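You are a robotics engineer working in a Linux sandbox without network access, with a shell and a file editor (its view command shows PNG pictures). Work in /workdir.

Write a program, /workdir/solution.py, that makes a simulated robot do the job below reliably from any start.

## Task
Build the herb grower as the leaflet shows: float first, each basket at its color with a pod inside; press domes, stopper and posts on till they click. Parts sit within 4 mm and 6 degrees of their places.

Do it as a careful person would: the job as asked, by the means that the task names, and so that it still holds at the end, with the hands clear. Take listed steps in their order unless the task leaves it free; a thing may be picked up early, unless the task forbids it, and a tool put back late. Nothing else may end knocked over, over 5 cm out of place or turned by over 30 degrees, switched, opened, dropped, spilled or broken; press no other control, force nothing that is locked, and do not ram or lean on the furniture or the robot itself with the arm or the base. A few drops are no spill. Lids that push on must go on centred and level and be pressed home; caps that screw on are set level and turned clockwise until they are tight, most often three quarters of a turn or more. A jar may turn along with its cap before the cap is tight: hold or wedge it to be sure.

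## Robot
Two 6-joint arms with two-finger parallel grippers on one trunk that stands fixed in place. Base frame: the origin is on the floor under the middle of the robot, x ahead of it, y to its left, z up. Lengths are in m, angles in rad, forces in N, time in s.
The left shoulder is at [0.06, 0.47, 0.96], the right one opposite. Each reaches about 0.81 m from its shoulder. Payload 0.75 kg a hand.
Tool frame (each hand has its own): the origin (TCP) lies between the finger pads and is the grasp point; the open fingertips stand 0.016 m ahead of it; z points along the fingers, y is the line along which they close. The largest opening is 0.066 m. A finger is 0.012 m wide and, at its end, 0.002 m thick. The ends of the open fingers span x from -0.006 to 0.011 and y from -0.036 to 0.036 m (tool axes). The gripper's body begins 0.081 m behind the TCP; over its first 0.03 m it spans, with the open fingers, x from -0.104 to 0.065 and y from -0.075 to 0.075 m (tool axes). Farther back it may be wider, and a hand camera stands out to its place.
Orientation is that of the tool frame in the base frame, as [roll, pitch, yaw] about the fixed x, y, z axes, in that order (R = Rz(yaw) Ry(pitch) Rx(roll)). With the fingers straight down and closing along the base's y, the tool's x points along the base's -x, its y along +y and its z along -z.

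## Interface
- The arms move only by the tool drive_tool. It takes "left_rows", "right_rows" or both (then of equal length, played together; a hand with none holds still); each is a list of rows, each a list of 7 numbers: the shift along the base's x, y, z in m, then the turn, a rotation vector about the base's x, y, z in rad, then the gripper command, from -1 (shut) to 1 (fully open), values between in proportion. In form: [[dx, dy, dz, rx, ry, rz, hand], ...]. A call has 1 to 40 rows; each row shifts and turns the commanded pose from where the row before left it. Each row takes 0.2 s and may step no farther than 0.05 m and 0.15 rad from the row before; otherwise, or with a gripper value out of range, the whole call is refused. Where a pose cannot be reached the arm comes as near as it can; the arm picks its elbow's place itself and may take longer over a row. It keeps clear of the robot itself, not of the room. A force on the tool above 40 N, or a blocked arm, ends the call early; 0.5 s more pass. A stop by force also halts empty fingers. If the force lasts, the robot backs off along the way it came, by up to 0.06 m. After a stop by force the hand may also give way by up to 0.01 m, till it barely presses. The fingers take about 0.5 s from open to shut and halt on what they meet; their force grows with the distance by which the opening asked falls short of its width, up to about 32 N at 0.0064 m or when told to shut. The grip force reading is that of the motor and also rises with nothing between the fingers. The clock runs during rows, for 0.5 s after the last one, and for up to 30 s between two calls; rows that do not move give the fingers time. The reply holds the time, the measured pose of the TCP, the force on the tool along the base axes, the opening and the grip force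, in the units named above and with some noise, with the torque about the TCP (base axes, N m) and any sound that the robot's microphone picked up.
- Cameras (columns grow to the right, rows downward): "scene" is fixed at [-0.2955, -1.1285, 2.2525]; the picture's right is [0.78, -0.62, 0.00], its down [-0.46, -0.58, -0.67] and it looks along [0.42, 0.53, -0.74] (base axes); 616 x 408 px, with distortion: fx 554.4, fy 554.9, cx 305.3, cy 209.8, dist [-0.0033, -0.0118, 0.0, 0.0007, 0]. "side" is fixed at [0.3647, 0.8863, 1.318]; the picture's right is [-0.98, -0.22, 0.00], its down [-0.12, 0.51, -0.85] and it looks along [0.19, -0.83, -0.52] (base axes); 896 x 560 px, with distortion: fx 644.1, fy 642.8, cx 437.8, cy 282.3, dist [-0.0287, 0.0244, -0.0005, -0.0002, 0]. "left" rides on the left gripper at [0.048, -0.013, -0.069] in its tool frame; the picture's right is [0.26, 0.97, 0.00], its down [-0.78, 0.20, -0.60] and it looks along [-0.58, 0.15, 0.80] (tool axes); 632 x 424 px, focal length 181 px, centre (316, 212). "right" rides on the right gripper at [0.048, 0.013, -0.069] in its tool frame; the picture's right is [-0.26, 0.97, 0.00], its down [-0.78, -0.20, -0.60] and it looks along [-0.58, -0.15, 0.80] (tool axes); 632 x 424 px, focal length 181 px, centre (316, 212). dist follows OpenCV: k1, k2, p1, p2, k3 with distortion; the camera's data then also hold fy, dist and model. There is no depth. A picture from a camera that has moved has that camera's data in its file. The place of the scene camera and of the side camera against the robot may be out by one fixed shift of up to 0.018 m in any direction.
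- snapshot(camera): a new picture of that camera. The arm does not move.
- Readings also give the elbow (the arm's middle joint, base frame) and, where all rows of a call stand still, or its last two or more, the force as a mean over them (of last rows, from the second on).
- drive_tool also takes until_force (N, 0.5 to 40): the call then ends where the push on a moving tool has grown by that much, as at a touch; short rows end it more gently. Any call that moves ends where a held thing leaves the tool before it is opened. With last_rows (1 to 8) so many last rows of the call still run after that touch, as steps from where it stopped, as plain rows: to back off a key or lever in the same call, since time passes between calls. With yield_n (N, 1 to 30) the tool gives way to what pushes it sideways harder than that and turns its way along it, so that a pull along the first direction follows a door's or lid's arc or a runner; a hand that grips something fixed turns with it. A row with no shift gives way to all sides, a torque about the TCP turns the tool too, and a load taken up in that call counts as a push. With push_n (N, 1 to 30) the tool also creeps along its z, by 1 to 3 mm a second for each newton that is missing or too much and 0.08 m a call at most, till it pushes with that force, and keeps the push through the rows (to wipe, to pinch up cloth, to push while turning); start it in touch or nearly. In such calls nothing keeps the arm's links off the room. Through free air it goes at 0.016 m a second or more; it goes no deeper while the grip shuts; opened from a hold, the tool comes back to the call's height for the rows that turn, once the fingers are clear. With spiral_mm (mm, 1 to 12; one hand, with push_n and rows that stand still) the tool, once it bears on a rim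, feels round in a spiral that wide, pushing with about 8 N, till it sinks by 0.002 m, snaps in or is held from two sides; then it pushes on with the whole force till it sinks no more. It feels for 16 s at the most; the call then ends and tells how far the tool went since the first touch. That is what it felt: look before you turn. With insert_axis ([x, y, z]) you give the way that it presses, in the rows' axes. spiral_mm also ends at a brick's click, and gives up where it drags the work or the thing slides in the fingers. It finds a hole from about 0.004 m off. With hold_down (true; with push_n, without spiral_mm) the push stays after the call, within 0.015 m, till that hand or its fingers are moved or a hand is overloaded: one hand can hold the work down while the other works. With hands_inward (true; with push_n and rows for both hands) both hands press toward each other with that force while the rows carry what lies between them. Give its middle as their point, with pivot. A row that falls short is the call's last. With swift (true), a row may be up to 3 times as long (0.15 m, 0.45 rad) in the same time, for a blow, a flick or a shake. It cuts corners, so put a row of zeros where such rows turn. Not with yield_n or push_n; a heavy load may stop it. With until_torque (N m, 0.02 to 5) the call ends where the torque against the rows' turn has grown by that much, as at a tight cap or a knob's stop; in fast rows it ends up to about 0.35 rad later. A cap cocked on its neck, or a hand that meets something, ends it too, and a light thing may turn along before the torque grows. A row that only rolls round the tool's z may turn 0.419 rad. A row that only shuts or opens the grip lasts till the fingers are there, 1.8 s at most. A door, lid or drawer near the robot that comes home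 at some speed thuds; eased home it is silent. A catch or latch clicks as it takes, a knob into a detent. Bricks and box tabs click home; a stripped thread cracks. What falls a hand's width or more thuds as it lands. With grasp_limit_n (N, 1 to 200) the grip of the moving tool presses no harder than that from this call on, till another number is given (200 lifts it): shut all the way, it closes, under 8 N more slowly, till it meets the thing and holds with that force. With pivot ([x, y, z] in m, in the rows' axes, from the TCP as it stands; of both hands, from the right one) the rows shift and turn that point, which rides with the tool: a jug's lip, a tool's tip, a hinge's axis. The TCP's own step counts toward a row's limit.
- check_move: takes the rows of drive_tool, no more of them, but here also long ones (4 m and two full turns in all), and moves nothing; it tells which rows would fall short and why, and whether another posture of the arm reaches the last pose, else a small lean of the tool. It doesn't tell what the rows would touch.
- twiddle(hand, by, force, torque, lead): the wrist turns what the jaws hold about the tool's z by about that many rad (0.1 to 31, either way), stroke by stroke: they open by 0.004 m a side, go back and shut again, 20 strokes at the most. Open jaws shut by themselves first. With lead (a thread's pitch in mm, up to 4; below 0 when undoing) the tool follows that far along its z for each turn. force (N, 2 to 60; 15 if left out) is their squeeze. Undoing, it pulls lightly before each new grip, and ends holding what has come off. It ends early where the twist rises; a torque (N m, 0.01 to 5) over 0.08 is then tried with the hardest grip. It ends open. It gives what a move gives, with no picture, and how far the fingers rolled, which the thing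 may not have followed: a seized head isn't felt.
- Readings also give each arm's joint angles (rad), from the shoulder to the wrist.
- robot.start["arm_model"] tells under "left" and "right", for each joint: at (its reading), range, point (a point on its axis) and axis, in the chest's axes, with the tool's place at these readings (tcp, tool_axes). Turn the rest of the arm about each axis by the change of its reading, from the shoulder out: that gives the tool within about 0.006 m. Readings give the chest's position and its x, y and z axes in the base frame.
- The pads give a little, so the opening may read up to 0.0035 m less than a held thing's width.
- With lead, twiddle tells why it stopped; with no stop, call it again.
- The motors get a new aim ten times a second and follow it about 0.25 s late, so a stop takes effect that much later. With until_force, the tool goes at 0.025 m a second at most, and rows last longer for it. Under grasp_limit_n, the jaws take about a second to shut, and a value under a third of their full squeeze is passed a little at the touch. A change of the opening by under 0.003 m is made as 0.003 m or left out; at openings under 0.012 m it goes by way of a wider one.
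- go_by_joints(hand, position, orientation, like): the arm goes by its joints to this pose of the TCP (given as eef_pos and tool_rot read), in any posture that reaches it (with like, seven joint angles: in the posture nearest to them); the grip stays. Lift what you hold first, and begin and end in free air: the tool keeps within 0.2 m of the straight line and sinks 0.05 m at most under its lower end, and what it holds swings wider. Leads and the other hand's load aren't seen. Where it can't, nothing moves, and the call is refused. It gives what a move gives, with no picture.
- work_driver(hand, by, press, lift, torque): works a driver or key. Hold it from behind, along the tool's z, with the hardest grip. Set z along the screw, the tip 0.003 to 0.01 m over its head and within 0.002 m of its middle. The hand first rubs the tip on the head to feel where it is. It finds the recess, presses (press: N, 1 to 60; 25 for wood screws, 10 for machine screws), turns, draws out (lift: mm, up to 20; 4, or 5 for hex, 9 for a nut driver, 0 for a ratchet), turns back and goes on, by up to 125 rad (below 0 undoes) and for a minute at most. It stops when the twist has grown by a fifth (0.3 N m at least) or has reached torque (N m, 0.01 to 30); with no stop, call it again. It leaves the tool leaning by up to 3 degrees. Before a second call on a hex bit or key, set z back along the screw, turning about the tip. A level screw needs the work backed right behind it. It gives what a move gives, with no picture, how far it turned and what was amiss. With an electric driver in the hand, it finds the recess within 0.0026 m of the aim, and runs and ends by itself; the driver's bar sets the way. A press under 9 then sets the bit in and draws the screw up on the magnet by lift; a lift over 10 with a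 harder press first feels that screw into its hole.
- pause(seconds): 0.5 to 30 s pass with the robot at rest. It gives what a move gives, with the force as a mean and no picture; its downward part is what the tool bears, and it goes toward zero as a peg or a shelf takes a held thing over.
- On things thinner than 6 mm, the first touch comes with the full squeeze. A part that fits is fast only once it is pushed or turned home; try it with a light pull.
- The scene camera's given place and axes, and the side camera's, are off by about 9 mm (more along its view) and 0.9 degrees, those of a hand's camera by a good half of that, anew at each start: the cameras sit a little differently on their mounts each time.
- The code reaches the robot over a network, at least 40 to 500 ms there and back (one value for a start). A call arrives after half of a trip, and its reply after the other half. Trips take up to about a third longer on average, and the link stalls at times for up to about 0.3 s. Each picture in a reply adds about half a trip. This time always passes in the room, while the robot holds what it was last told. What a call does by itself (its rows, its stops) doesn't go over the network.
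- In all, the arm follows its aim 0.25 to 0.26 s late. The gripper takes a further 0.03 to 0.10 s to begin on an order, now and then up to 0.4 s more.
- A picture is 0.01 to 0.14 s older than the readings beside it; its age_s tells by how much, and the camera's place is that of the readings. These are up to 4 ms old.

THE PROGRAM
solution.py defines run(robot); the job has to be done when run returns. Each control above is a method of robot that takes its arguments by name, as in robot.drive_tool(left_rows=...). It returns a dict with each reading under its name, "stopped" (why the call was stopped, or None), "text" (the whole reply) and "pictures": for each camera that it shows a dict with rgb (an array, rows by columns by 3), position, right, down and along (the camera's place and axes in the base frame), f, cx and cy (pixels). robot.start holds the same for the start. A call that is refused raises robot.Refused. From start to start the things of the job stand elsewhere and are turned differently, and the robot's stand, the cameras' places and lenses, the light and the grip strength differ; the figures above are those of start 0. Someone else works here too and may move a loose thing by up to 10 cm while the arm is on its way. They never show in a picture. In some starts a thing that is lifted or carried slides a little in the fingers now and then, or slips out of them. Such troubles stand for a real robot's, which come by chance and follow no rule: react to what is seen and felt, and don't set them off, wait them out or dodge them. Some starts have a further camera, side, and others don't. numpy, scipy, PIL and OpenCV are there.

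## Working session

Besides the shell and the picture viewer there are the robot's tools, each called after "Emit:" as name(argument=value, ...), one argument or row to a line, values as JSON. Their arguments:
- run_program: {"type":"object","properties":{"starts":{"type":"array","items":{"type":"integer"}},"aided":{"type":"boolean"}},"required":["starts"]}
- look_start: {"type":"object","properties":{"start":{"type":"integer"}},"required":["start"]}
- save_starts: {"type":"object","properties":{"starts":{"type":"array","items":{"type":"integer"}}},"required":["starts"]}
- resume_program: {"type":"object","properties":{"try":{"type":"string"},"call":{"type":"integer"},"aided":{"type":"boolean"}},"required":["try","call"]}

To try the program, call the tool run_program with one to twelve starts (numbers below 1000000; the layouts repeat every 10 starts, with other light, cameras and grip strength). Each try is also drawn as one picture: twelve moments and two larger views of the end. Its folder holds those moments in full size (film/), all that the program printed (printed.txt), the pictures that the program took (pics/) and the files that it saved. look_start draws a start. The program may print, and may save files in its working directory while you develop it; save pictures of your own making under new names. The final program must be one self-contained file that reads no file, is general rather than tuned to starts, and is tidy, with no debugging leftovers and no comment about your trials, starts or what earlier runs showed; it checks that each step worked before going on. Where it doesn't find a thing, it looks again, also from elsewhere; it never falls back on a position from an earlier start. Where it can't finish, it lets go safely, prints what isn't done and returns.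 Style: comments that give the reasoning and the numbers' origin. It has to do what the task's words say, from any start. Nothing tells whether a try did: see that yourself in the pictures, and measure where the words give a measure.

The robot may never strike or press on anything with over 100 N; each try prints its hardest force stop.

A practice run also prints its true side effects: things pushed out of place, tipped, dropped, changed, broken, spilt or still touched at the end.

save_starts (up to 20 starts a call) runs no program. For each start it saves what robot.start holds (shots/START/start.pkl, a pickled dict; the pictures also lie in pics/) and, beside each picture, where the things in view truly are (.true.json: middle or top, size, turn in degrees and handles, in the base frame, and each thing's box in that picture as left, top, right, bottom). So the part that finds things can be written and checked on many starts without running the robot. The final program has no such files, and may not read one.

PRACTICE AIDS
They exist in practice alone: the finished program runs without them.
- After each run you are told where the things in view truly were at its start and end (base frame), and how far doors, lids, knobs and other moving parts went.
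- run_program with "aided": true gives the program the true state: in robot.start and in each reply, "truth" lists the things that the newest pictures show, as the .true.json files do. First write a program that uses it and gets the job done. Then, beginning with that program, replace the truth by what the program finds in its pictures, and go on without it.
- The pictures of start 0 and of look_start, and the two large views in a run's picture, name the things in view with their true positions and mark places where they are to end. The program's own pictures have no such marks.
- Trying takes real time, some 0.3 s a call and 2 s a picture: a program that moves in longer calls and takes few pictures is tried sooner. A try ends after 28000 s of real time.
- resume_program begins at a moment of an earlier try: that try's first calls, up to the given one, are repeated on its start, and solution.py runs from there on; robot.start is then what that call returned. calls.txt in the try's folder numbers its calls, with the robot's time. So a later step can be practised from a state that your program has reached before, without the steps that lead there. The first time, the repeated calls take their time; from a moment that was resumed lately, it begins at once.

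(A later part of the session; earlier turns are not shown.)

```bash
cd /workdir && cat src/g_plan.py
```

```text
# ---------------------------------------------------------------- planning

LIFT = 0.055                # a straight lift that frees any part from its rack, cup or socket
CARRY = 0.8                 # the cost of one more pick and place; a tilt of 40 degrees costs 1
SEAT_COUNTS = 2.5           # a tilt weighs more at the seat, where a millimetre matters


def strain(arm, T, lift=LIFT):
    """How awkward tool poses are for the arm, the lift from them included; infinite out of reach.
    With the elbow bent by less than 1 rad, the hand's height begins to scatter from call to call."""
    near = norm(T[..., :3, 3] - HAND * T[..., :3, 2] - arm.shoulder) < norm(UPPER_ARM) + FOREARM
    slack, elbow, q = np.zeros(near.shape), np.zeros(near.shape), arm.ik(T[near])
    slack[near], elbow[near] = np.minimum(arm.slack(q), arm.slack(arm.ik(shifted(T[near], lift * UP)))), q[:, 2]
    tilt = np.arccos(np.clip(-T[..., 2, 2], -1, 1))
    cost = (tilt / (40 * DEG)) ** 2 + 4 * np.maximum(0.15 - slack, 0) + 0.7 * np.maximum(1 - elbow, 0)
    return np.where(slack > 0, cost, np.inf)


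def tool_poses(shape, poses, grasps):
    """The tool's pose for each pose of a thing, each grasp, and each turn that leaves the thing the same."""
    turns = pose(R=turn(2, HEADINGS if shape.round else [0.0]))
    return np.asarray(poses)[:, None, None] @ (turns @ np.array([grasp.pose for grasp in grasps])[:, None])


class Move:
    """A pick or a placing: the arm, its grasp, the tool's pose, and the cost of the whole route."""

    def __init__(self, arm, grasp, tool, cost, last):
        self.arm, self.grasp, self.tool, self.cost, self.last = arm, grasp, tool, cost, last


class Planner:
    """Neither arm reaches everything, and a grasp that suits a lying part does not suit its seat. So a
    part may be set down on the way and taken anew, also by the other arm."""

    def __init__(self, room, arms):
        self.room, self.arms, self.chance = room, arms, np.random.default_rng(0)

    @property
    def trays(self):
        return [thing for thing in self.room.things if thing.shape in (SMALL_TRAY, LARGE_TRAY)]

    def on_table(self, points, margin):
        """The table is sure to be under the trays and between them; its edge is some 5 cm beyond."""
        sides = ConvexHull(np.vstack([carry(tray.pose, tray.shape.skin)[:, :2] for tray in self.trays])).equations
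        return (points[..., :2] @ sides[:, :2].T + sides[:, 2]).max(-1) < -margin

    def rests(self, thing):
        """Free, level places for a thing, standing and, unless it stands already, lying."""
        shape, room = thing.shape, self.room
        spots = grid((0.25, -0.6), (0.75, 0.6), room.table, 0.016).reshape(-1, 3)
        spots = spots[self.on_table(spots, -0.015 if shape is DOME else 0.005)]         # a dome cannot topple
        ways = [] if shape is POST else [(0, 0, 1)]             # a post would topple off its pin
        if lean_of(thing.pose) > 30 * DEG or shape is POST:
            ways += [(lean, yaw, 9) for lean, _ in shape.rests[1:2] if lean < 2 for yaw in HEADINGS[::3]]
        if not shape.round:
            ways = [(0, yaw, 9) for yaw in HEADINGS[::2]]
        poses = []
        for lean, yaw, every in ways:
            skin = carry(shape.resting(0 * UP, lean, yaw), shape.skin[::len(shape.skin) // 40 + 1])
            foot = spots[::every, None] + (skin + 8 * MM * unit(skin * [1, 1, 0])) * [1, 1, 0]
            on_tray = np.any([tray.distance(foot + 4 * MM * UP) < 0 for tray in self.trays], axis=0)
            level = spots[::every] + 8 * MM * UP * on_tray[:, :1]
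            raised = level[:, None] + np.maximum(skin, [-1, -1, 12 * MM])
            free = (on_tray.all(1) | ~on_tray.any(1)) & (room.distance(raised, [thing]).min(1) > 10 * MM)
            poses += [shape.resting(spot, lean, yaw) for spot in level[free]]
        return poses

    def crowding(self, arm, T, opening, thing):
        """How near the open hand comes to other things at tool poses and on its way down to them.
        The fingertips are meant to end close above the support, so they need room only higher up."""
        heights, wanted = np.array([2, 6, 20, LIFT / MM]) * MM, np.array([1, 8, 12, 12]) * MM
        clearance = self.room.clearance(arm, arm.ik(shifted(T[:, None], heights[:, None] * UP)), opening, [thing])
        return np.where(clearance.min(1) > -2.5 * MM, 1.5 * np.maximum(1 - clearance / wanted, 0).max(1), np.inf)

    def next_move(self, thing, goal):
        """The first move of the cheapest route to the goal: the pick, or if the thing is in a hand, the placing."""
        holder = next((arm for arm in self.arms if arm.held is thing), None)
        grasps = thing.shape.grasps + ([Grasp(inverse(holder.hold), 0, holder.took.grasp.opening)] if holder else [])
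        poses = [thing.pose, goal] + self.rests(thing)
        tools = tool_poses(thing.shape, poses, grasps)
        # Costs by place, arm, grasp and turn.
        costs = np.stack([strain(arm, tools) for arm in self.arms], 1) + [[grasp.cost] for grasp in grasps]
        costs[1] *= SEAT_COUNTS
        costs[2:][~self.on_table(np.array(poses)[2:, :3, 3], 0)] += 0.4         # near the edge only for want of room
        costs[0] += 0.4 * np.array([not thing.seen_by(arm) for arm in self.arms])[:, None, None]
        if thing.home is not None:              # a hand that takes it again should be able to put it back
            at_home = tool_poses(thing.shape, [thing.home], grasps)[0]
            costs[0] += 2 * np.isinf([strain(arm, at_home) for arm in self.arms])
        for R in thing.tried:                   # what has just failed may fail for the same reason again
            costs[0] += 0.3 * ((tools[0, ..., :3, :3] * R).sum((-1, -2)) > 1 + 2 * np.cos(8 * DEG))
        costs[np.isnan(costs)] = np.inf
        checked = np.zeros(costs.shape[:3], bool)
        if holder:
            own = self.arms.index(holder), -1
            placing = costs[(slice(None), *own)].copy()
            if np.isinf(placing[1]).all():      # it has shifted in the fingers, and half the lift will have to do
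                placing[1] = SEAT_COUNTS * strain(holder, tools[1, -1], LIFT / 2)
            costs[0], costs[:, :, -1], checked[0] = np.inf, np.inf, True
            costs[(slice(None), *own)], costs[(0, *own)] = placing, 0
            costs[(1, *own)] += np.inf if thing.askew else 0
        # Telling what the hand would touch is slow, so it is done only along the best route so far.
        while True:
            route, total = cheapest(costs.min(-1) + 0.15 * ~checked)
            if not route:
                raise Trouble(f"no arm can take the {thing.name} to its place")
            todo = [step for step in route if not checked[step]]
            if not todo:
                n, a, k = step = route[1 if holder else 0]
                return Move(self.arms[a], grasps[k], tools[n, k, costs[step].argmin()], total, route[1][0] == 1)
            for n, a, k in todo:
                some = np.isfinite(costs[n, a, k])
                costs[n, a, k, some] += self.crowding(self.arms[a], tools[n, k, some], grasps[k].opening, thing)
                checked[n, a, k] = True

    def improvise(self, thing, arm):
        """A pick for a round thing that no usual grasp gets at, by a random search that narrows down on
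        the best. The fingers may stand askew to its axis, since they square it as they close."""
        outward = np.arctan2(*(thing.middle - arm.shoulder)[1::-1]) / DEG
        # A height on the axis, where that lies in the tool frame, heading, tilt, roll, and the opening.
        # The axis stays midway between the fingers, or the first to touch would roll the thing out of reach.
        low = np.array([5, -1, -1.5, 9, outward - 45, 0, -100, 20])
        high = np.array([thing.shape.height / MM - 4, 6, 1.5, 16, outward + 45, 65, 100, 66])
        x = self.chance.uniform(low, high, (20000, 8))
        for narrowing in 0.08 * 0.85 ** np.arange(14):
            x[:, 7] = np.round(x[:, 7] / 3) * 3
            R = tool_axes(x[:, 4] * DEG, x[:, 5] * DEG) @ turn(2, x[:, 6] * DEG)
            T = pose(carry(thing.pose, x[:, :1] * MM * UP) - (R @ x[:, 1:4, None])[..., 0] * MM, R)
            skew, awkward = np.abs(R[:, :, 1] @ thing.pose[:3, 2]), strain(arm, T)
            room = np.full(len(x), -np.inf)
            for opening in np.unique(x[:, 7]):
                some = np.isfinite(awkward) & (skew < 0.45) & (x[:, 7] == opening)
                if some.any():
                    room[some] = np.min([self.room.clearance(arm, arm.ik(shifted(T[some], height * UP)), opening * MM)
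                                         for height in (0.5 * MM, 20 * MM)], axis=0) / MM
            best = np.argsort(awkward + 3 * skew + 0.5 * x[:, 3] - np.minimum(room, 3.5))[:60]
            T, room, opening = T[best[0]], room[best[0]], x[best[0], 7] * MM
            scatter = self.chance.normal(size=(1500, 8)) * (high - low) * narrowing
            x = np.clip(np.vstack([x[best], np.repeat(x[best], 25, 0) + scatter]), low, high)
        say('improvise', thing.name, x[0].round(0), round(room, 1))  #dev
        return Move(arm, Grasp(inverse(thing.pose) @ T, None, opening), T, 10, False) if room > -2 else None

    def pick(self, thing, goal):
        try:
            return self.next_move(thing, goal)
        except Trouble:
            if not thing.shape.round:
                raise
        for arm in sorted(self.arms, key=lambda arm: norm(arm.shoulder - thing.middle)):
            move = self.improvise(thing, arm)
            if move:
                return move
        raise Trouble(f"no hand can get at the {thing.name}")

    def rolling(self, basket, arm):
        """A lying basket's pose once it has rolled 60 degrees round its cone's tip toward an arm, and the
        poses of the float that pushes it near its foot: 5 mm above the table, and at first 8 mm away."""
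        tip, along = place(basket.pose, CONE_TIP * MM * UP), unit(basket.pose[:3, 2] * [1, 1, 0])
        side = np.sign(np.cross(along, arm.shoulder - tip)[2])
        turns = pose(tip, turn(2, side * np.linspace(0, 68, 18) * DEG)) @ pose(-tip)
        beside = place(basket.pose, 15 * MM * UP) - side * 34 * MM * np.cross(UP, along)
        return turns[-3] @ basket.pose, pose(place(turns, [*beside[:2], self.room.table + 5 * MM]))

    def pushing(self, thing):
        """The handiest way to press on a thing."""
        pushes = thing.shape.pushes
        tools = tool_poses(thing.shape, [thing.pose], pushes)[0]
        costs = np.array([strain(arm, tools) + 1.5 * norm(arm.tcp - thing.middle) for arm in self.arms])
        for arm, own in zip(self.arms, costs):
            some = np.isfinite(own)
            if some.any():
                own[some] += (self.crowding(arm, tools[some], pushes[0].opening, thing)
                              + 0.03 * np.abs(arm.ik(tools[some]) - arm.q).max(-1))
        a, k, n = np.unravel_index(costs.argmin(), costs.shape)
        if np.isinf(costs[a, k, n]):
            raise Trouble(f"no hand can press on the {thing.name}")
        return Move(self.arms[a], pushes[k], tools[k, n], costs[a, k, n], True)

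    def better_place(self, trough, loads):
        """Where to drag the trough so that the long parts, which stay in one hand, reach it with little
        tilt (the small ones lie between these). Loads are such parts, each with its seat's pose in the
        trough's frame. None if the trough stands well."""
        steps = np.array([(x, y, 0, 0, 0, yaw) for yaw in np.arange(-60, 61, 15) * DEG
                          for x, y, _ in grid((-0.16, -0.16), (0.161, 0.161), 0, 0.02).reshape(-1, 3)])
        effort = 15 * norm(steps[:, :3]) + 1.5 * np.abs(steps[:, 5])
        steps, effort = steps[np.argsort(effort)], np.sort(effort)
        # It needs room all along its way; overhanging the trays' line by 5 cm it still stands safely.
        foot = trough.shape.skin[trough.shape.skin[:, 2] < 5 * MM][::2]
        keep = self.on_table(carry(nudged(trough.pose, steps), foot[::4]), -0.05).all(1)
        for share in (1, 0.75, 0.5, 0.25):
            way = carry(nudged(trough.pose, share * steps[keep]), foot)
            keep[keep] = self.room.distance(way, self.room.work, table=False).min(1) > 0.012 * share
        keep[0] = True
        places, worst = nudged(trough.pose, steps[keep]), 0
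        for thing, seat in loads:
            grasps = [grasp for grasp in thing.shape.grasps if grasp.pose[2, 2] < -0.45]
            tools = tool_poses(thing.shape, [thing.pose, *places @ seat], grasps)
            costs = [strain(arm, tools).min(-1) + [grasp.cost for grasp in grasps] for arm in self.arms]
            worst = np.maximum(worst, np.min([(cost[0] + SEAT_COUNTS * cost[1:]).min(-1) for cost in costs], axis=0))
        best = np.argmin(worst + effort[keep])
        say('pull? worst', worst[0], worst[best], steps[keep][best] * [1000, 1000, 0, 0, 0, 1 / DEG])  #dev
        return places[best] if worst[0] > 3 and best > 0 else None

    def wall_pinch(self, trough, goal):
        """Where to take the trough to drag it to a goal. Pulled at r and moving by v it turns by
        (r x v) / k^2, where k is about 85 mm, the mean reach of its foot; that should be the turn wanted."""
        tools = tool_poses(TROUGH, [trough.pose, goal], TROUGH.grasps)[:, :, 0]
        step, k = gap(trough.pose, goal), 0.085
        astray = np.cross(tools[0, :, :3, 3] - trough.middle, step[:3])[:, 2] - k ** 2 * step[5]
        way = np.hypot(norm(step[:3]), k * step[5])
        costs = np.array([strain(arm, tools).sum(0) for arm in self.arms]) + 30 * np.abs(astray) / way
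        for arm, own in zip(self.arms, costs):
            own[np.abs(np.diff(arm.ik(tools), axis=0)).max((0, 2)) > 2] = np.inf        # the wrist would have to unwind
            some = np.isfinite(own)
            if some.any():
                own[some] += self.crowding(arm, tools[0, some], TROUGH.grasps[0].opening, trough)
        a, g = np.unravel_index(costs.argmin(), costs.shape)
        if np.isinf(costs[a, g]):
            raise Trouble("no hand reaches the trough")
        say('pinch', self.arms[a].name, costs[a, g], astray[g] / k ** 2 / DEG, TROUGH.grasps[g].pose[:3, 3] * 1000)  #dev
        return Move(self.arms[a], TROUGH.grasps[g], tools[0, g], costs[a, g], False)


def cheapest(costs):
    """The cheapest route from place 0 to place 1 with up to five picks, as the
    (place, arm, grasp) of each pick and placing, and its cost."""
    flat = costs.reshape(len(costs), -1)
    left = np.where(np.arange(len(flat)) == 1, 0, np.inf)
    for _ in range(5):
        left[0] = np.inf
        after = flat + left[:, None]
        before = flat + after.min(0) + CARRY
        left = np.minimum(left, before.min(1))
    route, n = [], 0
    while np.isfinite(left[0]) and left[n] > 0:
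        hold = before[n].argmin()
        route += [(m, *np.unravel_index(hold, costs.shape[1:])) for m in (n, after[:, hold].argmin())]
        n = route[-1][0]
    return route, left[0]
```

```bash
cd /workdir && cat src/i_hands.py
```

```text
# ---------------------------------------------------------------- handling

# Where a small part is tried in turn, in mm beside the measured seat: along the camera's line of
# sight, where pictures tell least, and across it. Aim and move together scatter by about 1 mm.
ASIDE = [(0, 0), (0, 0), (1.5, 0), (-1.5, 0), (0, 1.5), (0, -1.5), (0, 0)]
FIRM = np.arange(6, 40, 5)      # N; push fits take 5 to 45, and the robot stops itself at 40


class Seat:
    """Where a part belongs: a point (mm) of the things that bear it. On its way the part first meets them
    at the height depth; it is in if it stops less than slack above its place. A part that fingers cannot
    follow is let go above its place and slides the rest."""

    def __init__(self, name, bases, point, depth, slack, clicks=False, slides=0):
        self.name, self.bases, self.point = name, bases, np.array(point) * MM
        self.depth, self.slack, self.clicks, self.slides = depth * MM, slack * MM, clicks, slides * MM

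    @property
    def pose(self):
        points = [place(base.pose, self.point) for base in self.bases]
        along = points[-1] - points[0] if len(points) > 1 else self.bases[0].pose[:3, 0]
        return pose(np.mean(points, 0), turn(2, np.arctan2(along[1], along[0])))

    @property
    def release(self):
        return shifted(self.pose, self.slides * UP)

    def holds(self, thing):
        """Whether the part, as last measured, is in. A long part that is not rides up with one side."""
        shape = thing.shape
        point = 0 * UP if shape is POST else shape.middle
        off = place(thing.pose, point) - place(self.pose, point)
        if norm(off) < 0.03: say('seated?', thing.name, off * 1000, lean_of(thing.pose) / DEG, thing.pose[2, :2] * np.ptp(shape.box, axis=0)[:2] * 1000)  #dev
        rise = np.abs(thing.pose[2, :2]) @ np.ptp(shape.box, axis=0)[:2]        # from its lowest corner to its highest
        level = lean_of(thing.pose) < 8 * DEG if shape.round else rise < self.slack
        highest = self.slack * (0.7 if shape.round and not self.clicks else 1)
        return level and not thing.askew and norm(off[:2]) < 5 * MM and -8 * MM < off[2] < highest


def squared(hold):
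    """A round thing's pose in the tool frame after the pads have centred it and turned it square to them."""
    axis = hold[:3, 2]
    pinched = hold[:3, 3] + axis * ((PADS - hold[:3, 3]) @ axis)
    return pose(pinched * [1, 0, 1], spin(np.cross(axis, unit(axis * [1, 0, 1])))) @ pose(-pinched) @ hold


def aim(arm, goal, near):
    """The tool's pose that puts the held thing at a goal; a round thing keeps the turn it has near there."""
    R = (near @ arm.hold)[:3, :3]
    if arm.held.shape.round:
        goal = pose(goal[:3, 3], spin(np.cross(R[:, 2], goal[:3, 2])) @ R)
    return goal @ inverse(arm.hold)


class Hands:
    def __init__(self, room, eyes):
        self.room, self.eyes = room, eyes

    def rise(self, arm, height=LIFT):
        """Straight up, as far as the arm reaches."""
        path = arm.line(shifted(arm.tool, height * UP))
        path = path[np.cumprod(arm.slack(path) > min(0, arm.slack(arm.q)) - 0.04) > 0]
        return arm.follow(path, pace=0.012, free=False) if len(path) else None

    def take(self, thing, move):
        """Checks from above that the thing is still there, goes down and shuts the fingers on it."""
        arm, grasp = move.arm, move.grasp
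        self.eyes.use(arm)
        arm.grip = 2 * grasp.opening / FULL_OPENING - 1
        self.room.travel(arm, shifted(move.tool, LIFT * UP))
        planned, view, thing.views = thing.pose, arm.look(), []
        thing.tried.append(move.tool[:3, :3])
        # Each time this picture disagrees with the earlier ones, they count for less.
        margins = (1, 0.8, 0.4) if thing.shape is POST else (2, 0.8) if thing.shape.round else (1, 0.3)
        share = self.eyes.confirm(thing, [view], *np.multiply(margins, min(1 + thing.doubts, 4 / margins[0])))
        note('hover', view, [thing], self.room)  #dev
        if share is not None and share <= max(0, usual(thing) - 0.06 * thing.doubts):
            thing.doubts += 1
            raise Trouble(f"the {thing.name} is not where it was")
        loose = thing.shape.round and 30 * DEG < lean_of(thing.pose) < 150 * DEG or not grasp.width
        move.tool = thing.pose @ inverse(planned) @ move.tool
        back = 2 * MM * thing.pose[:3, 2] * np.sign(-move.tool[:3, 2] @ thing.pose[:3, 2])      # along its axis
        target = shifted(move.tool, min(thing.snags, 2) * back)
        arm.settle(shifted(target, min(LIFT, (thing.shape.radius + thing.middle[2] + 0.018 - target[2, 3])) * UP))
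        stop, aside = arm.follow(arm.line(target), pace=0.01, free=False), np.zeros(2)
        for within in np.linspace(1.8, 3.5, 9) * MM:
            # Near the end of its reach the hand may shift by millimetres as it eases, so that comes before the check.
            stop = stop or arm.ease()
            say('down', gap(arm.tool, target) * 1000, 'tilt', np.degrees(np.arccos(min(1, -target[2, 2]))))  #dev
            # Beside a lying thing the fingertips may meet the table a little early, which does no harm.
            off = norm((target[:3, 3] - arm.tcp) * [1, 1, 0.55 if loose and arm.tcp[2] > target[2, 3] else 1])
            # Held aside twice running by more than moves scatter, a finger rides on a neighbour and might upset it.
            before, aside = aside, (target[:3, 3] - arm.tcp)[:2]
            if stop or off > 9 * MM or aside @ before > (3.3 * MM) ** 2:
                break
            if off < within:
                arm.shut(thing.shape.squeeze)
                say('shut', thing.name, arm.opening * 1000, (grasp.width or 0) * 1000, arm.reply[arm.name + '_grip_force'], gap(arm.tool, target) * 1000)  #dev
                # The pads give by up to 3.5 mm.
                wider = arm.opening - (grasp.width or min(arm.opening, 2 * thing.shape.box[1, 0]))
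                if arm.opening < 2 * MM or wider < -5 * MM:
                    break
                if wider < 3 * MM and (loose or -1 * MM - within < arm.tcp[2] - target[2, 3] < within + 2.7 * MM):
                    hold, thing.tried, thing.snags = inverse(arm.tool) @ thing.pose, [], 0
                    return squared(hold) if thing.shape.round else hold
                if wider > 3 * MM:          # the fingertips have caught a flange or shoulder just beyond
                    target, thing.snags = shifted(target, back), thing.snags + loose
                if loose:                   # it may roll away as the fingers open
                    break
                arm.set_opening(grasp.opening)
            stop = arm.follow(arm.line(target), pace=0.004, free=False)
        arm.set_opening(grasp.opening)
        self.rise(arm)
        raise Trouble(f"the fingers did not close well on the {thing.name}")

    def pick(self, thing, move):
        """Takes and lifts a thing. A short part that was found tipped, or that sits oddly in the fingers,
        may be askew by more than pictures show."""
        arm, shape, tipped = move.arm, thing.shape, 6 * DEG < lean_of(thing.pose) < 60 * DEG
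        on_basket = shape is DOME and self.eyes.anchor.distance(thing.middle[None], 1)[0] < 0.04
        if on_basket:                       # the basket's flange is as wide as the dome, and the fingers must miss it
            move.tool = shifted(move.tool, 4 * MM * UP)
        arm.hold = arm.first_hold = self.take(thing, move)
        arm.held, arm.took = thing, move
        if thing.home is None and not shape.round:
            thing.home = thing.pose
        if on_basket:
            # Wedged on its basket it would take that along; a small circle lets the deck knock the basket off.
            self.rise(arm, 16 * MM)
            arm.follow(arm.ik(shifted(arm.tool, 6 * MM * turn(2, HEADINGS)[:, :, 0])), pace=0.004, free=False)
        self.rise(arm)
        _, share = self.look_at_hand(arm)
        if not shape.round:
            arm.first_hold = arm.hold
        elif shape is not POST and not thing.rested:
            thing.askew |= tipped or arm.opening > (move.grasp.width or 0) + 1 * MM or share < usual(thing) + 0.03
        say('picked', thing.name, 'askew', thing.askew, tipped, (arm.opening - (move.grasp.width or 0)) * 1000, share)  #dev

    def look_at_hand(self, arm, *earlier):
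        """A picture of the held thing, and the share of its edges that fit there."""
        if arm.opening < 2 * MM:
            raise Trouble(f"the {arm.held.name} has slipped out")
        view = arm.look()
        if arm.held.shape is POST:
            share = self.eyes.post_in_hand(arm, [*earlier, view])
        else:
            share = self.eyes.in_hand(arm, view)
        note('held', view, [arm.held], self.room)  #dev
        return view, share

    def let_go(self, arm):
        """The hand may rise by millimetres as it eases. It then goes down again, since a dropped pod topples."""
        low = arm.tool
        arm.ease()
        if arm.tcp[2] > low[2, 3] + 2 * MM:
            say('rose', gap(low, arm.tool) * 1000)  #dev
            arm.follow(arm.line(low), pace=0.004, free=False)
            say('down again', gap(low, arm.tool) * 1000)  #dev
        thing, arm.held, narrow = arm.held, None, arm.opening + 2 * MM
        wide = min(max(arm.took.grasp.opening, arm.opening + 8 * MM), FULL_OPENING)
        for _ in range(3):
            arm.set_opening(wide)
            if arm.opening > wide - 3 * MM:
                break
            # The fingers are inside a basket's mouth, and spread there they would lift it.
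            arm.set_opening(min(narrow, arm.opening - 3 * MM))
            self.rise(arm, 6 * MM)
        self.rise(arm)
        return thing

    def drag(self, thing, move, goal):
        arm, step = move.arm, goal @ inverse(thing.pose)
        hold = self.take(thing, move)
        arm.follow(arm.line(step @ arm.tool), pace=0.006, free=False)
        self.eyes.put(thing, laid_flat(arm.tool @ hold, thing.pose[2, 3]))
        arm.ease()
        arm.set_opening(move.grasp.opening)
        self.rise(arm)

    def roll(self, basket, move, rolled, way):
        """Pushes a lying basket along with the part in the hand, slowly enough for it to stop when that does."""
        arm, basket.views = move.arm, []
        self.room.travel(arm, shifted(move.tool, LIFT * UP))
        view = self.look_at_hand(arm)[0]
        note('roll', view, [basket], self.room)  #dev
        if self.eyes.confirm(basket, [view], 2, 0.8) != 0:
            arm.settle(aim(arm, way[0], move.tool), within=1.5 * MM)
            arm.follow(arm.ik(shifted(arm.tool, way[:, :3, 3] - way[0, :3, 3])), pace=0.003, free=False)
            basket.pose = rolled
            self.rise(arm)

    def sink(self, arm, target, heights, short):
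        """Lowers the tool to one height over the target after the other, till it stays behind: it has
        touched then, with about 0.7 N for each millimetre. short tells how high it still is."""
        for height in heights:
            # Near full reach a single move may fall short by chance, so an early touch has to be felt twice.
            for _ in range(2 if height > 0 else 1):
                stop = arm.follow(arm.line(shifted(target, height * UP)), pace=0.004, free=False)
                say('lower', height * 1000, short() * 1000, gap(target, arm.tool) * 1000, arm.reply[arm.name + '_wrist_force'])  #dev
                if stop:
                    return
                if short() < height + (3.5 if height > 0 else 2) * MM:
                    break
            else:
                return

    def set_down(self, arm, tool, hold):
        """Puts the held thing where that tool pose and hold would have it, to be taken anew."""
        goal = tool @ hold
        self.room.travel(arm, shifted(tool, (0.03 if arm.held.shape.round else LIFT) * UP))
        self.look_at_hand(arm)
        target = aim(arm, goal, tool)
        planned, righted = self.room.clearance(arm, arm.ik(np.array([tool, target])), arm.opening)
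        if arm.slack(arm.ik(target)) < -0.03 or righted < min(planned, 0) - 3 * MM:
            target = tool                   # it has swung too far in the fingers to be righted here
        arm.settle(shifted(target, 0.022 * UP), tries=1)
        self.sink(arm, target, np.array([3, -2.5, -6, -10]) * MM, lambda: arm.tcp[2] - target[2, 3])
        say('set down', gap(target, arm.tool) * 1000, goal[:3, 3] * 1000)  #dev
        thing = self.let_go(arm)
        thing.askew, thing.rested = False, True
        thing.pose = shifted(goal, (thing.pose[:3, 3] - goal[:3, 3]) * [1, 1, 0])
        view = arm.look()
        if self.eyes.confirm(thing, [view], 2.5, 1) and lean_of(goal) < 1 * DEG:
            thing.views = [view]
        note('set down', view, [thing], self.room)  #dev

    def put_back(self, arm):
        """A long part goes back to its first place, since it would not balance on its seat's edge again."""
        hold = inverse(arm.took.grasp.pose)
        for seat in self.room.stands:
            if arm.held.shape is POST and seat.holds(arm.held.at(arm.took.tool @ hold)):
                return self.insert(arm.took, seat)
        self.set_down(arm, arm.took.tool if arm.held.home is None else arm.held.home @ arm.took.grasp.pose, hold)

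    def put_away(self, arm):
        """Frees the hand in any case: if the part cannot go back, it goes down where it is."""
        try:
            self.put_back(arm)
        except Trouble:
            if arm.opening > 2 * MM:
                height = carry(arm.held.pose, arm.held.shape.skin)[:, 2].min() - self.room.table
                target = shifted(arm.tool, -height * UP)
                self.sink(arm, target, np.arange(height, -0.01, -0.008), lambda: arm.tcp[2] - target[2, 3])
            self.let_go(arm)

    def vantage(self, arm, tool, seat, earlier):
        """A pose near the seat from which the held thing and the fingers hide little of it, and which
        differs from the earlier ones."""
        rings = (0.02, 0.02), (0.04, 0.02), (0.07, 0.03), (0.1, 0.06)           # how far aside, and how high
        shifts = np.array([r * turn(2, heading)[:, 0] + (seat.depth + height) * UP
                           for r, height in rings for heading in HEADINGS[::2]] + [(seat.depth + 0.02) * UP])
        T = shifted(tool, shifts)
        score = (100 * np.minimum(self.room.clearance(arm, arm.ik(T), arm.opening, loaded=True) - 0.01, 0)
                 + 100 * np.minimum(arm.slack(arm.ik(T)), 0) - 8 * norm(shifts[:, :2]))
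        entry, near = seat.release[:3, 3] + seat.depth * UP, 0.02 if arm.held.shape.round else 0.15
        for k in np.flatnonzero(score > score.max() - 3):
            shown = sum((1 / (1 + (norm(self.room.in_sight(arm, T[k], base) - entry) / near) ** 4)).sum()
                        for base in (seat.bases if arm.held.shape is not LAMP else [self.eyes.anchor]))
            score[k] += np.log(1 + shown) - 0.4 * sum(norm(T[k, :3, 3] - view.tool[:3, 3]) < 0.02 for view in earlier)
        return T[score.argmax()]

    def backdrop(self, arm, tool):
        """A picture of the held post against the bare deck, or else a tray. Against the table its foot is lost."""
        shifts = np.array([r * turn(2, heading)[:, 0] + height * UP
                           for r in np.arange(0, 0.25, 0.03) for heading in HEADINGS for height in (0.04, 0.07, 0.1)])
        T = shifted(tool, shifts)
        eye = place(T, arm.stated_mount[:3, 3])[:, None]
        foot = [10 * MM * turn(2, heading)[:, 0] + height * UP for heading in HEADINGS[::3] for height in (0, 0.03)]
        rays = carry(T @ arm.hold, foot) - eye
        score = (100 * np.minimum(self.room.clearance(arm, arm.ik(T), arm.opening, loaded=True) - 0.014, 0)
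                 + 100 * np.minimum(arm.slack(arm.ik(T)) - 0.02, 0) - 2 * norm(shifts))
        for thing in self.room.things:
            if thing.shape in (DECK, SMALL_TRAY, LARGE_TRAY):
                behind = eye + rays * (thing.pose[2, 3] + PLATE * MM - eye[..., 2:]) / rays[..., 2:]
                bare = (thing.distance(behind - 2 * MM * UP) < 0) & (self.room.distance(behind + 8 * MM * UP) > 6 * MM)
                score += bare.mean(1) * (1 if thing.shape is DECK else 0.6)
        self.room.travel(arm, T[score.argmax()])
        view = arm.look()
        note('backdrop', view, [arm.held], self.room)  #dev
        return view

    def line_up(self, arm, tool, seat, views):
        """Measures the held thing and its seat in one picture, so that the camera's errors drop out."""
        earlier = [self.backdrop(arm, tool)] if arm.held.shape is POST else []
        self.room.travel(arm, self.vantage(arm, tool, seat, views))
        view, _ = self.look_at_hand(arm, *earlier)
        self.eyes.follow_work([view])
        for base in seat.bases:
            if base is not self.eyes.anchor and arm.held.shape.round and self.eyes.confirm(base, [view], 1.2, 0.5) == 0:
                self.eyes.anchor.views = []
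                raise Trouble(f"the {base.name} is not in its place")
        note('line up', view, [arm.held, self.eyes.anchor] + seat.bases, self.room)  #dev
        return view

    def insert(self, move, seat):
        """Lowers the held part into its seat. If it lands on the rim, it is lifted and tried a little aside."""
        arm, tool, views = move.arm, move.tool, []
        thing, clicks = arm.held, arm.clicks
        for aside in ASIDE[:{DECK: 1, LAMP: 2}.get(thing.shape)]:         # a miss loosens the hold on a long part
            views.append(self.line_up(arm, tool, seat, views))
            tool = aim(arm, seat.release, tool)
            across = unit(tool[:3, 1] * [1, 1, 0])
            target = shifted(tool, (aside[0] * np.cross(across, UP) + aside[1] * across) * MM)
            above = shifted(target, (seat.depth + 6 * MM) * UP)
            self.room.travel(arm, above)
            arm.settle(above, within=0.7 * MM)
            say('above', aside, gap(target, arm.tool) * 1000, 'tilt', np.degrees(np.arccos(-target[2, 2])))  #dev
            if self.lower(arm, target, seat) or arm.clicks > clicks or thing.shape is POST and self.stuck(arm):
                break
            self.rise(arm, max(5 * MM, above[2, 3] + 5 * MM - arm.tcp[2]))
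        else:
            # Either the part or its seat is not where it seems, so both are measured anew.
            thing.askew = thing.shape is not POST
            for base in seat.bases + [self.eyes.anchor]:
                base.views = []
            raise Trouble(f"the {thing.name} does not go in")
        if thing.shape is LAMP:
            # The posts have 3 mm of play at their tops, so the bar is drawn over the middle of the deck.
            off = (self.eyes.anchor.middle - thing.middle) * [1, 1, 0]
            arm.follow(arm.line(shifted(arm.tool, off)), pace=0.004, free=False)
            for post in seat.bases:
                post.pose = pose(post.pose[:3, 3])
        self.let_go(arm)
        thing.pose, thing.clicked, thing.rested = seat.pose, arm.clicks > clicks, False
        if seat.clicks:
            self.room.work.append(thing)
        else:
            self.eyes.measure(thing, arm)

    def stuck(self, arm):
        """Whether the held post is wedged in its seat. A lift of 12 mm pulls with 8 N, too little to tip the trough."""
        low = arm.tcp[2]
        self.rise(arm, 12 * MM)
        say('stuck?', (arm.tcp[2] - low) * 1000)  #dev
        return arm.tcp[2] - low < 5 * MM

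    def lower(self, arm, target, seat):
        """Whether the part went in."""
        shape, goal = arm.held.shape, target @ arm.hold
        # A long part that catches with one end tips, so both ends count.
        ends = np.array([[-1, 0, 0], [1, 0, 0]]) * shape.box[1, 0] * (not shape.round)

        def short():
            return (carry(arm.tool @ arm.hold, ends) - carry(goal, ends))[:, 2].max()

        first = seat.depth - 6 * MM
        heights = np.linspace(first, -3 * MM, int((first + 3 * MM) / ((5 if shape is DOME else 10) * MM)) + 2)
        self.sink(arm, target, [first, 0] if seat.slides else [*heights, -6 * MM], short)
        # Between which heights (mm) a long part is rubbed in, and how widely. A deck that rides on its
        # 6 mm lip hardly shows it; higher up it has met the float's stem, which only gives way.
        rubs = {DECK: [(-9, 7.5, 4), (2, 7.5, 4)], LAMP: [(seat.slack / MM, 25, 5)] * 4}
        for low, high, radius in rubs.get(shape, []):
            if low < short() / MM < high:
                self.rub(arm, target, radius * MM)
                self.sink(arm, target, [-4 * MM], short)
        if not shape.round and self.look_at_hand(arm)[1] < usual(arm.held) and shape is DECK:
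            return False                    # it has twisted in the fingers; otherwise 0.9 of its edges show
        # Through the grip alone a part takes 0.45 of the squeeze; then the fingers just slide.
        touch = short()
        if seat.clicks and touch < seat.slack + 2 * MM:
            self.bear(arm, arm.hold[:3, 3], np.linspace(0, 0.45 * shape.squeeze, 4)[1:])
        say('short', short() * 1000, gap(target, arm.tool) * 1000)  #dev
        # A cap that has missed lets the hand skid aside. A post leans with the hand, but beside its
        # ear it meets nothing.
        missed = touch < -2 * MM if shape is POST else norm(gap(target, arm.tool)[:2]) > 6 * MM
        return short() < seat.slack and not (seat.clicks and missed)

    def rub(self, arm, target, radius):
        """Slides a long part round in a widening spiral, so that one side after the other drops in. The joints
        are so soft that their commands must also run ahead by the part's friction, 1.2 N under a push of 1.4 N."""
        phase = np.linspace(0, 1, 73)[1:]
        size = np.minimum(0.3 + phase, 6 * (1 - phase)).clip(0, 1)
        way = size[:, None] * turn(2, 6 * np.pi * phase)[:, :, 0]
        wag = 0.8 * DEG * size * np.sin(10 * np.pi * phase)
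        pressed = shifted(target, (arm.tcp[2] - target[2, 3] - 2 * MM) * UP)
        q = arm.ik(nudged(pressed, np.c_[radius * way, wag[:, None] * UP]))
        arm.follow(q + arm.give(q, 1.2 * way - 1.4 * UP), pace=0.004, free=False)
        say('rub', gap(target, arm.tool) * 1000)  #dev

    def bear(self, arm, at, forces):
        """Presses harder and harder till it clicks."""
        over, clicks = arm.tool, arm.clicks
        for force in forces:
            stop = arm.press(over, force, at)
            say('press', force, gap(over, arm.tool) * 1000, arm.reply[arm.name + '_wrist_force'], arm.opening * 1000)  #dev
            # Bare fingertips that drift aside are about to skid off.
            drift = arm.tcp - over[:3, 3]
            if stop or arm.clicks > clicks or norm(drift) > 12 * MM or not arm.held and norm(drift[:2]) > 4.5 * MM:
                break
        arm.ease()

    def poke(self, thing, seat, move):
        """Presses with shut fingers on a part that has not clicked. Returns whether it sat well enough for that."""
        arm, planned, clicks = move.arm, thing.pose, move.arm.clicks
        self.eyes.use(arm)
        arm.grip = -1.0
        self.room.travel(arm, shifted(move.tool, 0.035 * UP))
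        view = arm.look()
        self.eyes.follow_work([view])
        note('push', view, [thing, self.eyes.anchor], self.room)  #dev
        target = thing.pose @ inverse(planned) @ move.tool
        arm.settle(shifted(target, (seat.depth + 4 * MM) * UP))
        self.sink(arm, target, np.array([3, -3, -6]) * MM, lambda: arm.tcp[2] - target[2, 3])
        # Higher up it is cocked on the rim, and lower down the fingers have missed it.
        high = arm.tcp[2] - target[2, 3]
        sits = -4 * MM < high < 7 * MM
        if sits and arm.clicks == clicks:
            # One that may be cocked gets only the first two pushes, or it would spring off.
            top = place(inverse(target) @ thing.pose, thing.shape.height * UP)
            self.bear(arm, top, FIRM if high < 3.5 * MM else FIRM[:2])
        # Unless it has clicked, it is set anew if it stays high, as a wedged one does by 5 mm, or after two presses.
        thing.askew = not sits or arm.tcp[2] - target[2, 3] > 2.5 * MM or thing.presses == 1
        say('pushed', thing.name, gap(target, arm.tool) * 1000)  #dev
        self.rise(arm, 0.035)
        return sits

    def drive_in(self, post, seat, move):
        """Takes a post that has not clicked by its top pin, sets it upright and presses on its shoulder."""
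        arm = move.arm
        arm.hold = arm.first_hold = self.take(post, move)
        arm.held, arm.took = post, move
        upright = aim(arm, seat.pose, arm.tool)
        arm.follow(arm.line(shifted(upright, (arm.tcp[2] - upright[2, 3]) * UP)), pace=0.004, free=False)
        self.bear(arm, PADS, FIRM)
        say('pushed', post.name, gap(upright, arm.tool) * 1000)  #dev
        self.let_go(arm)
        post.pose = seat.pose
```

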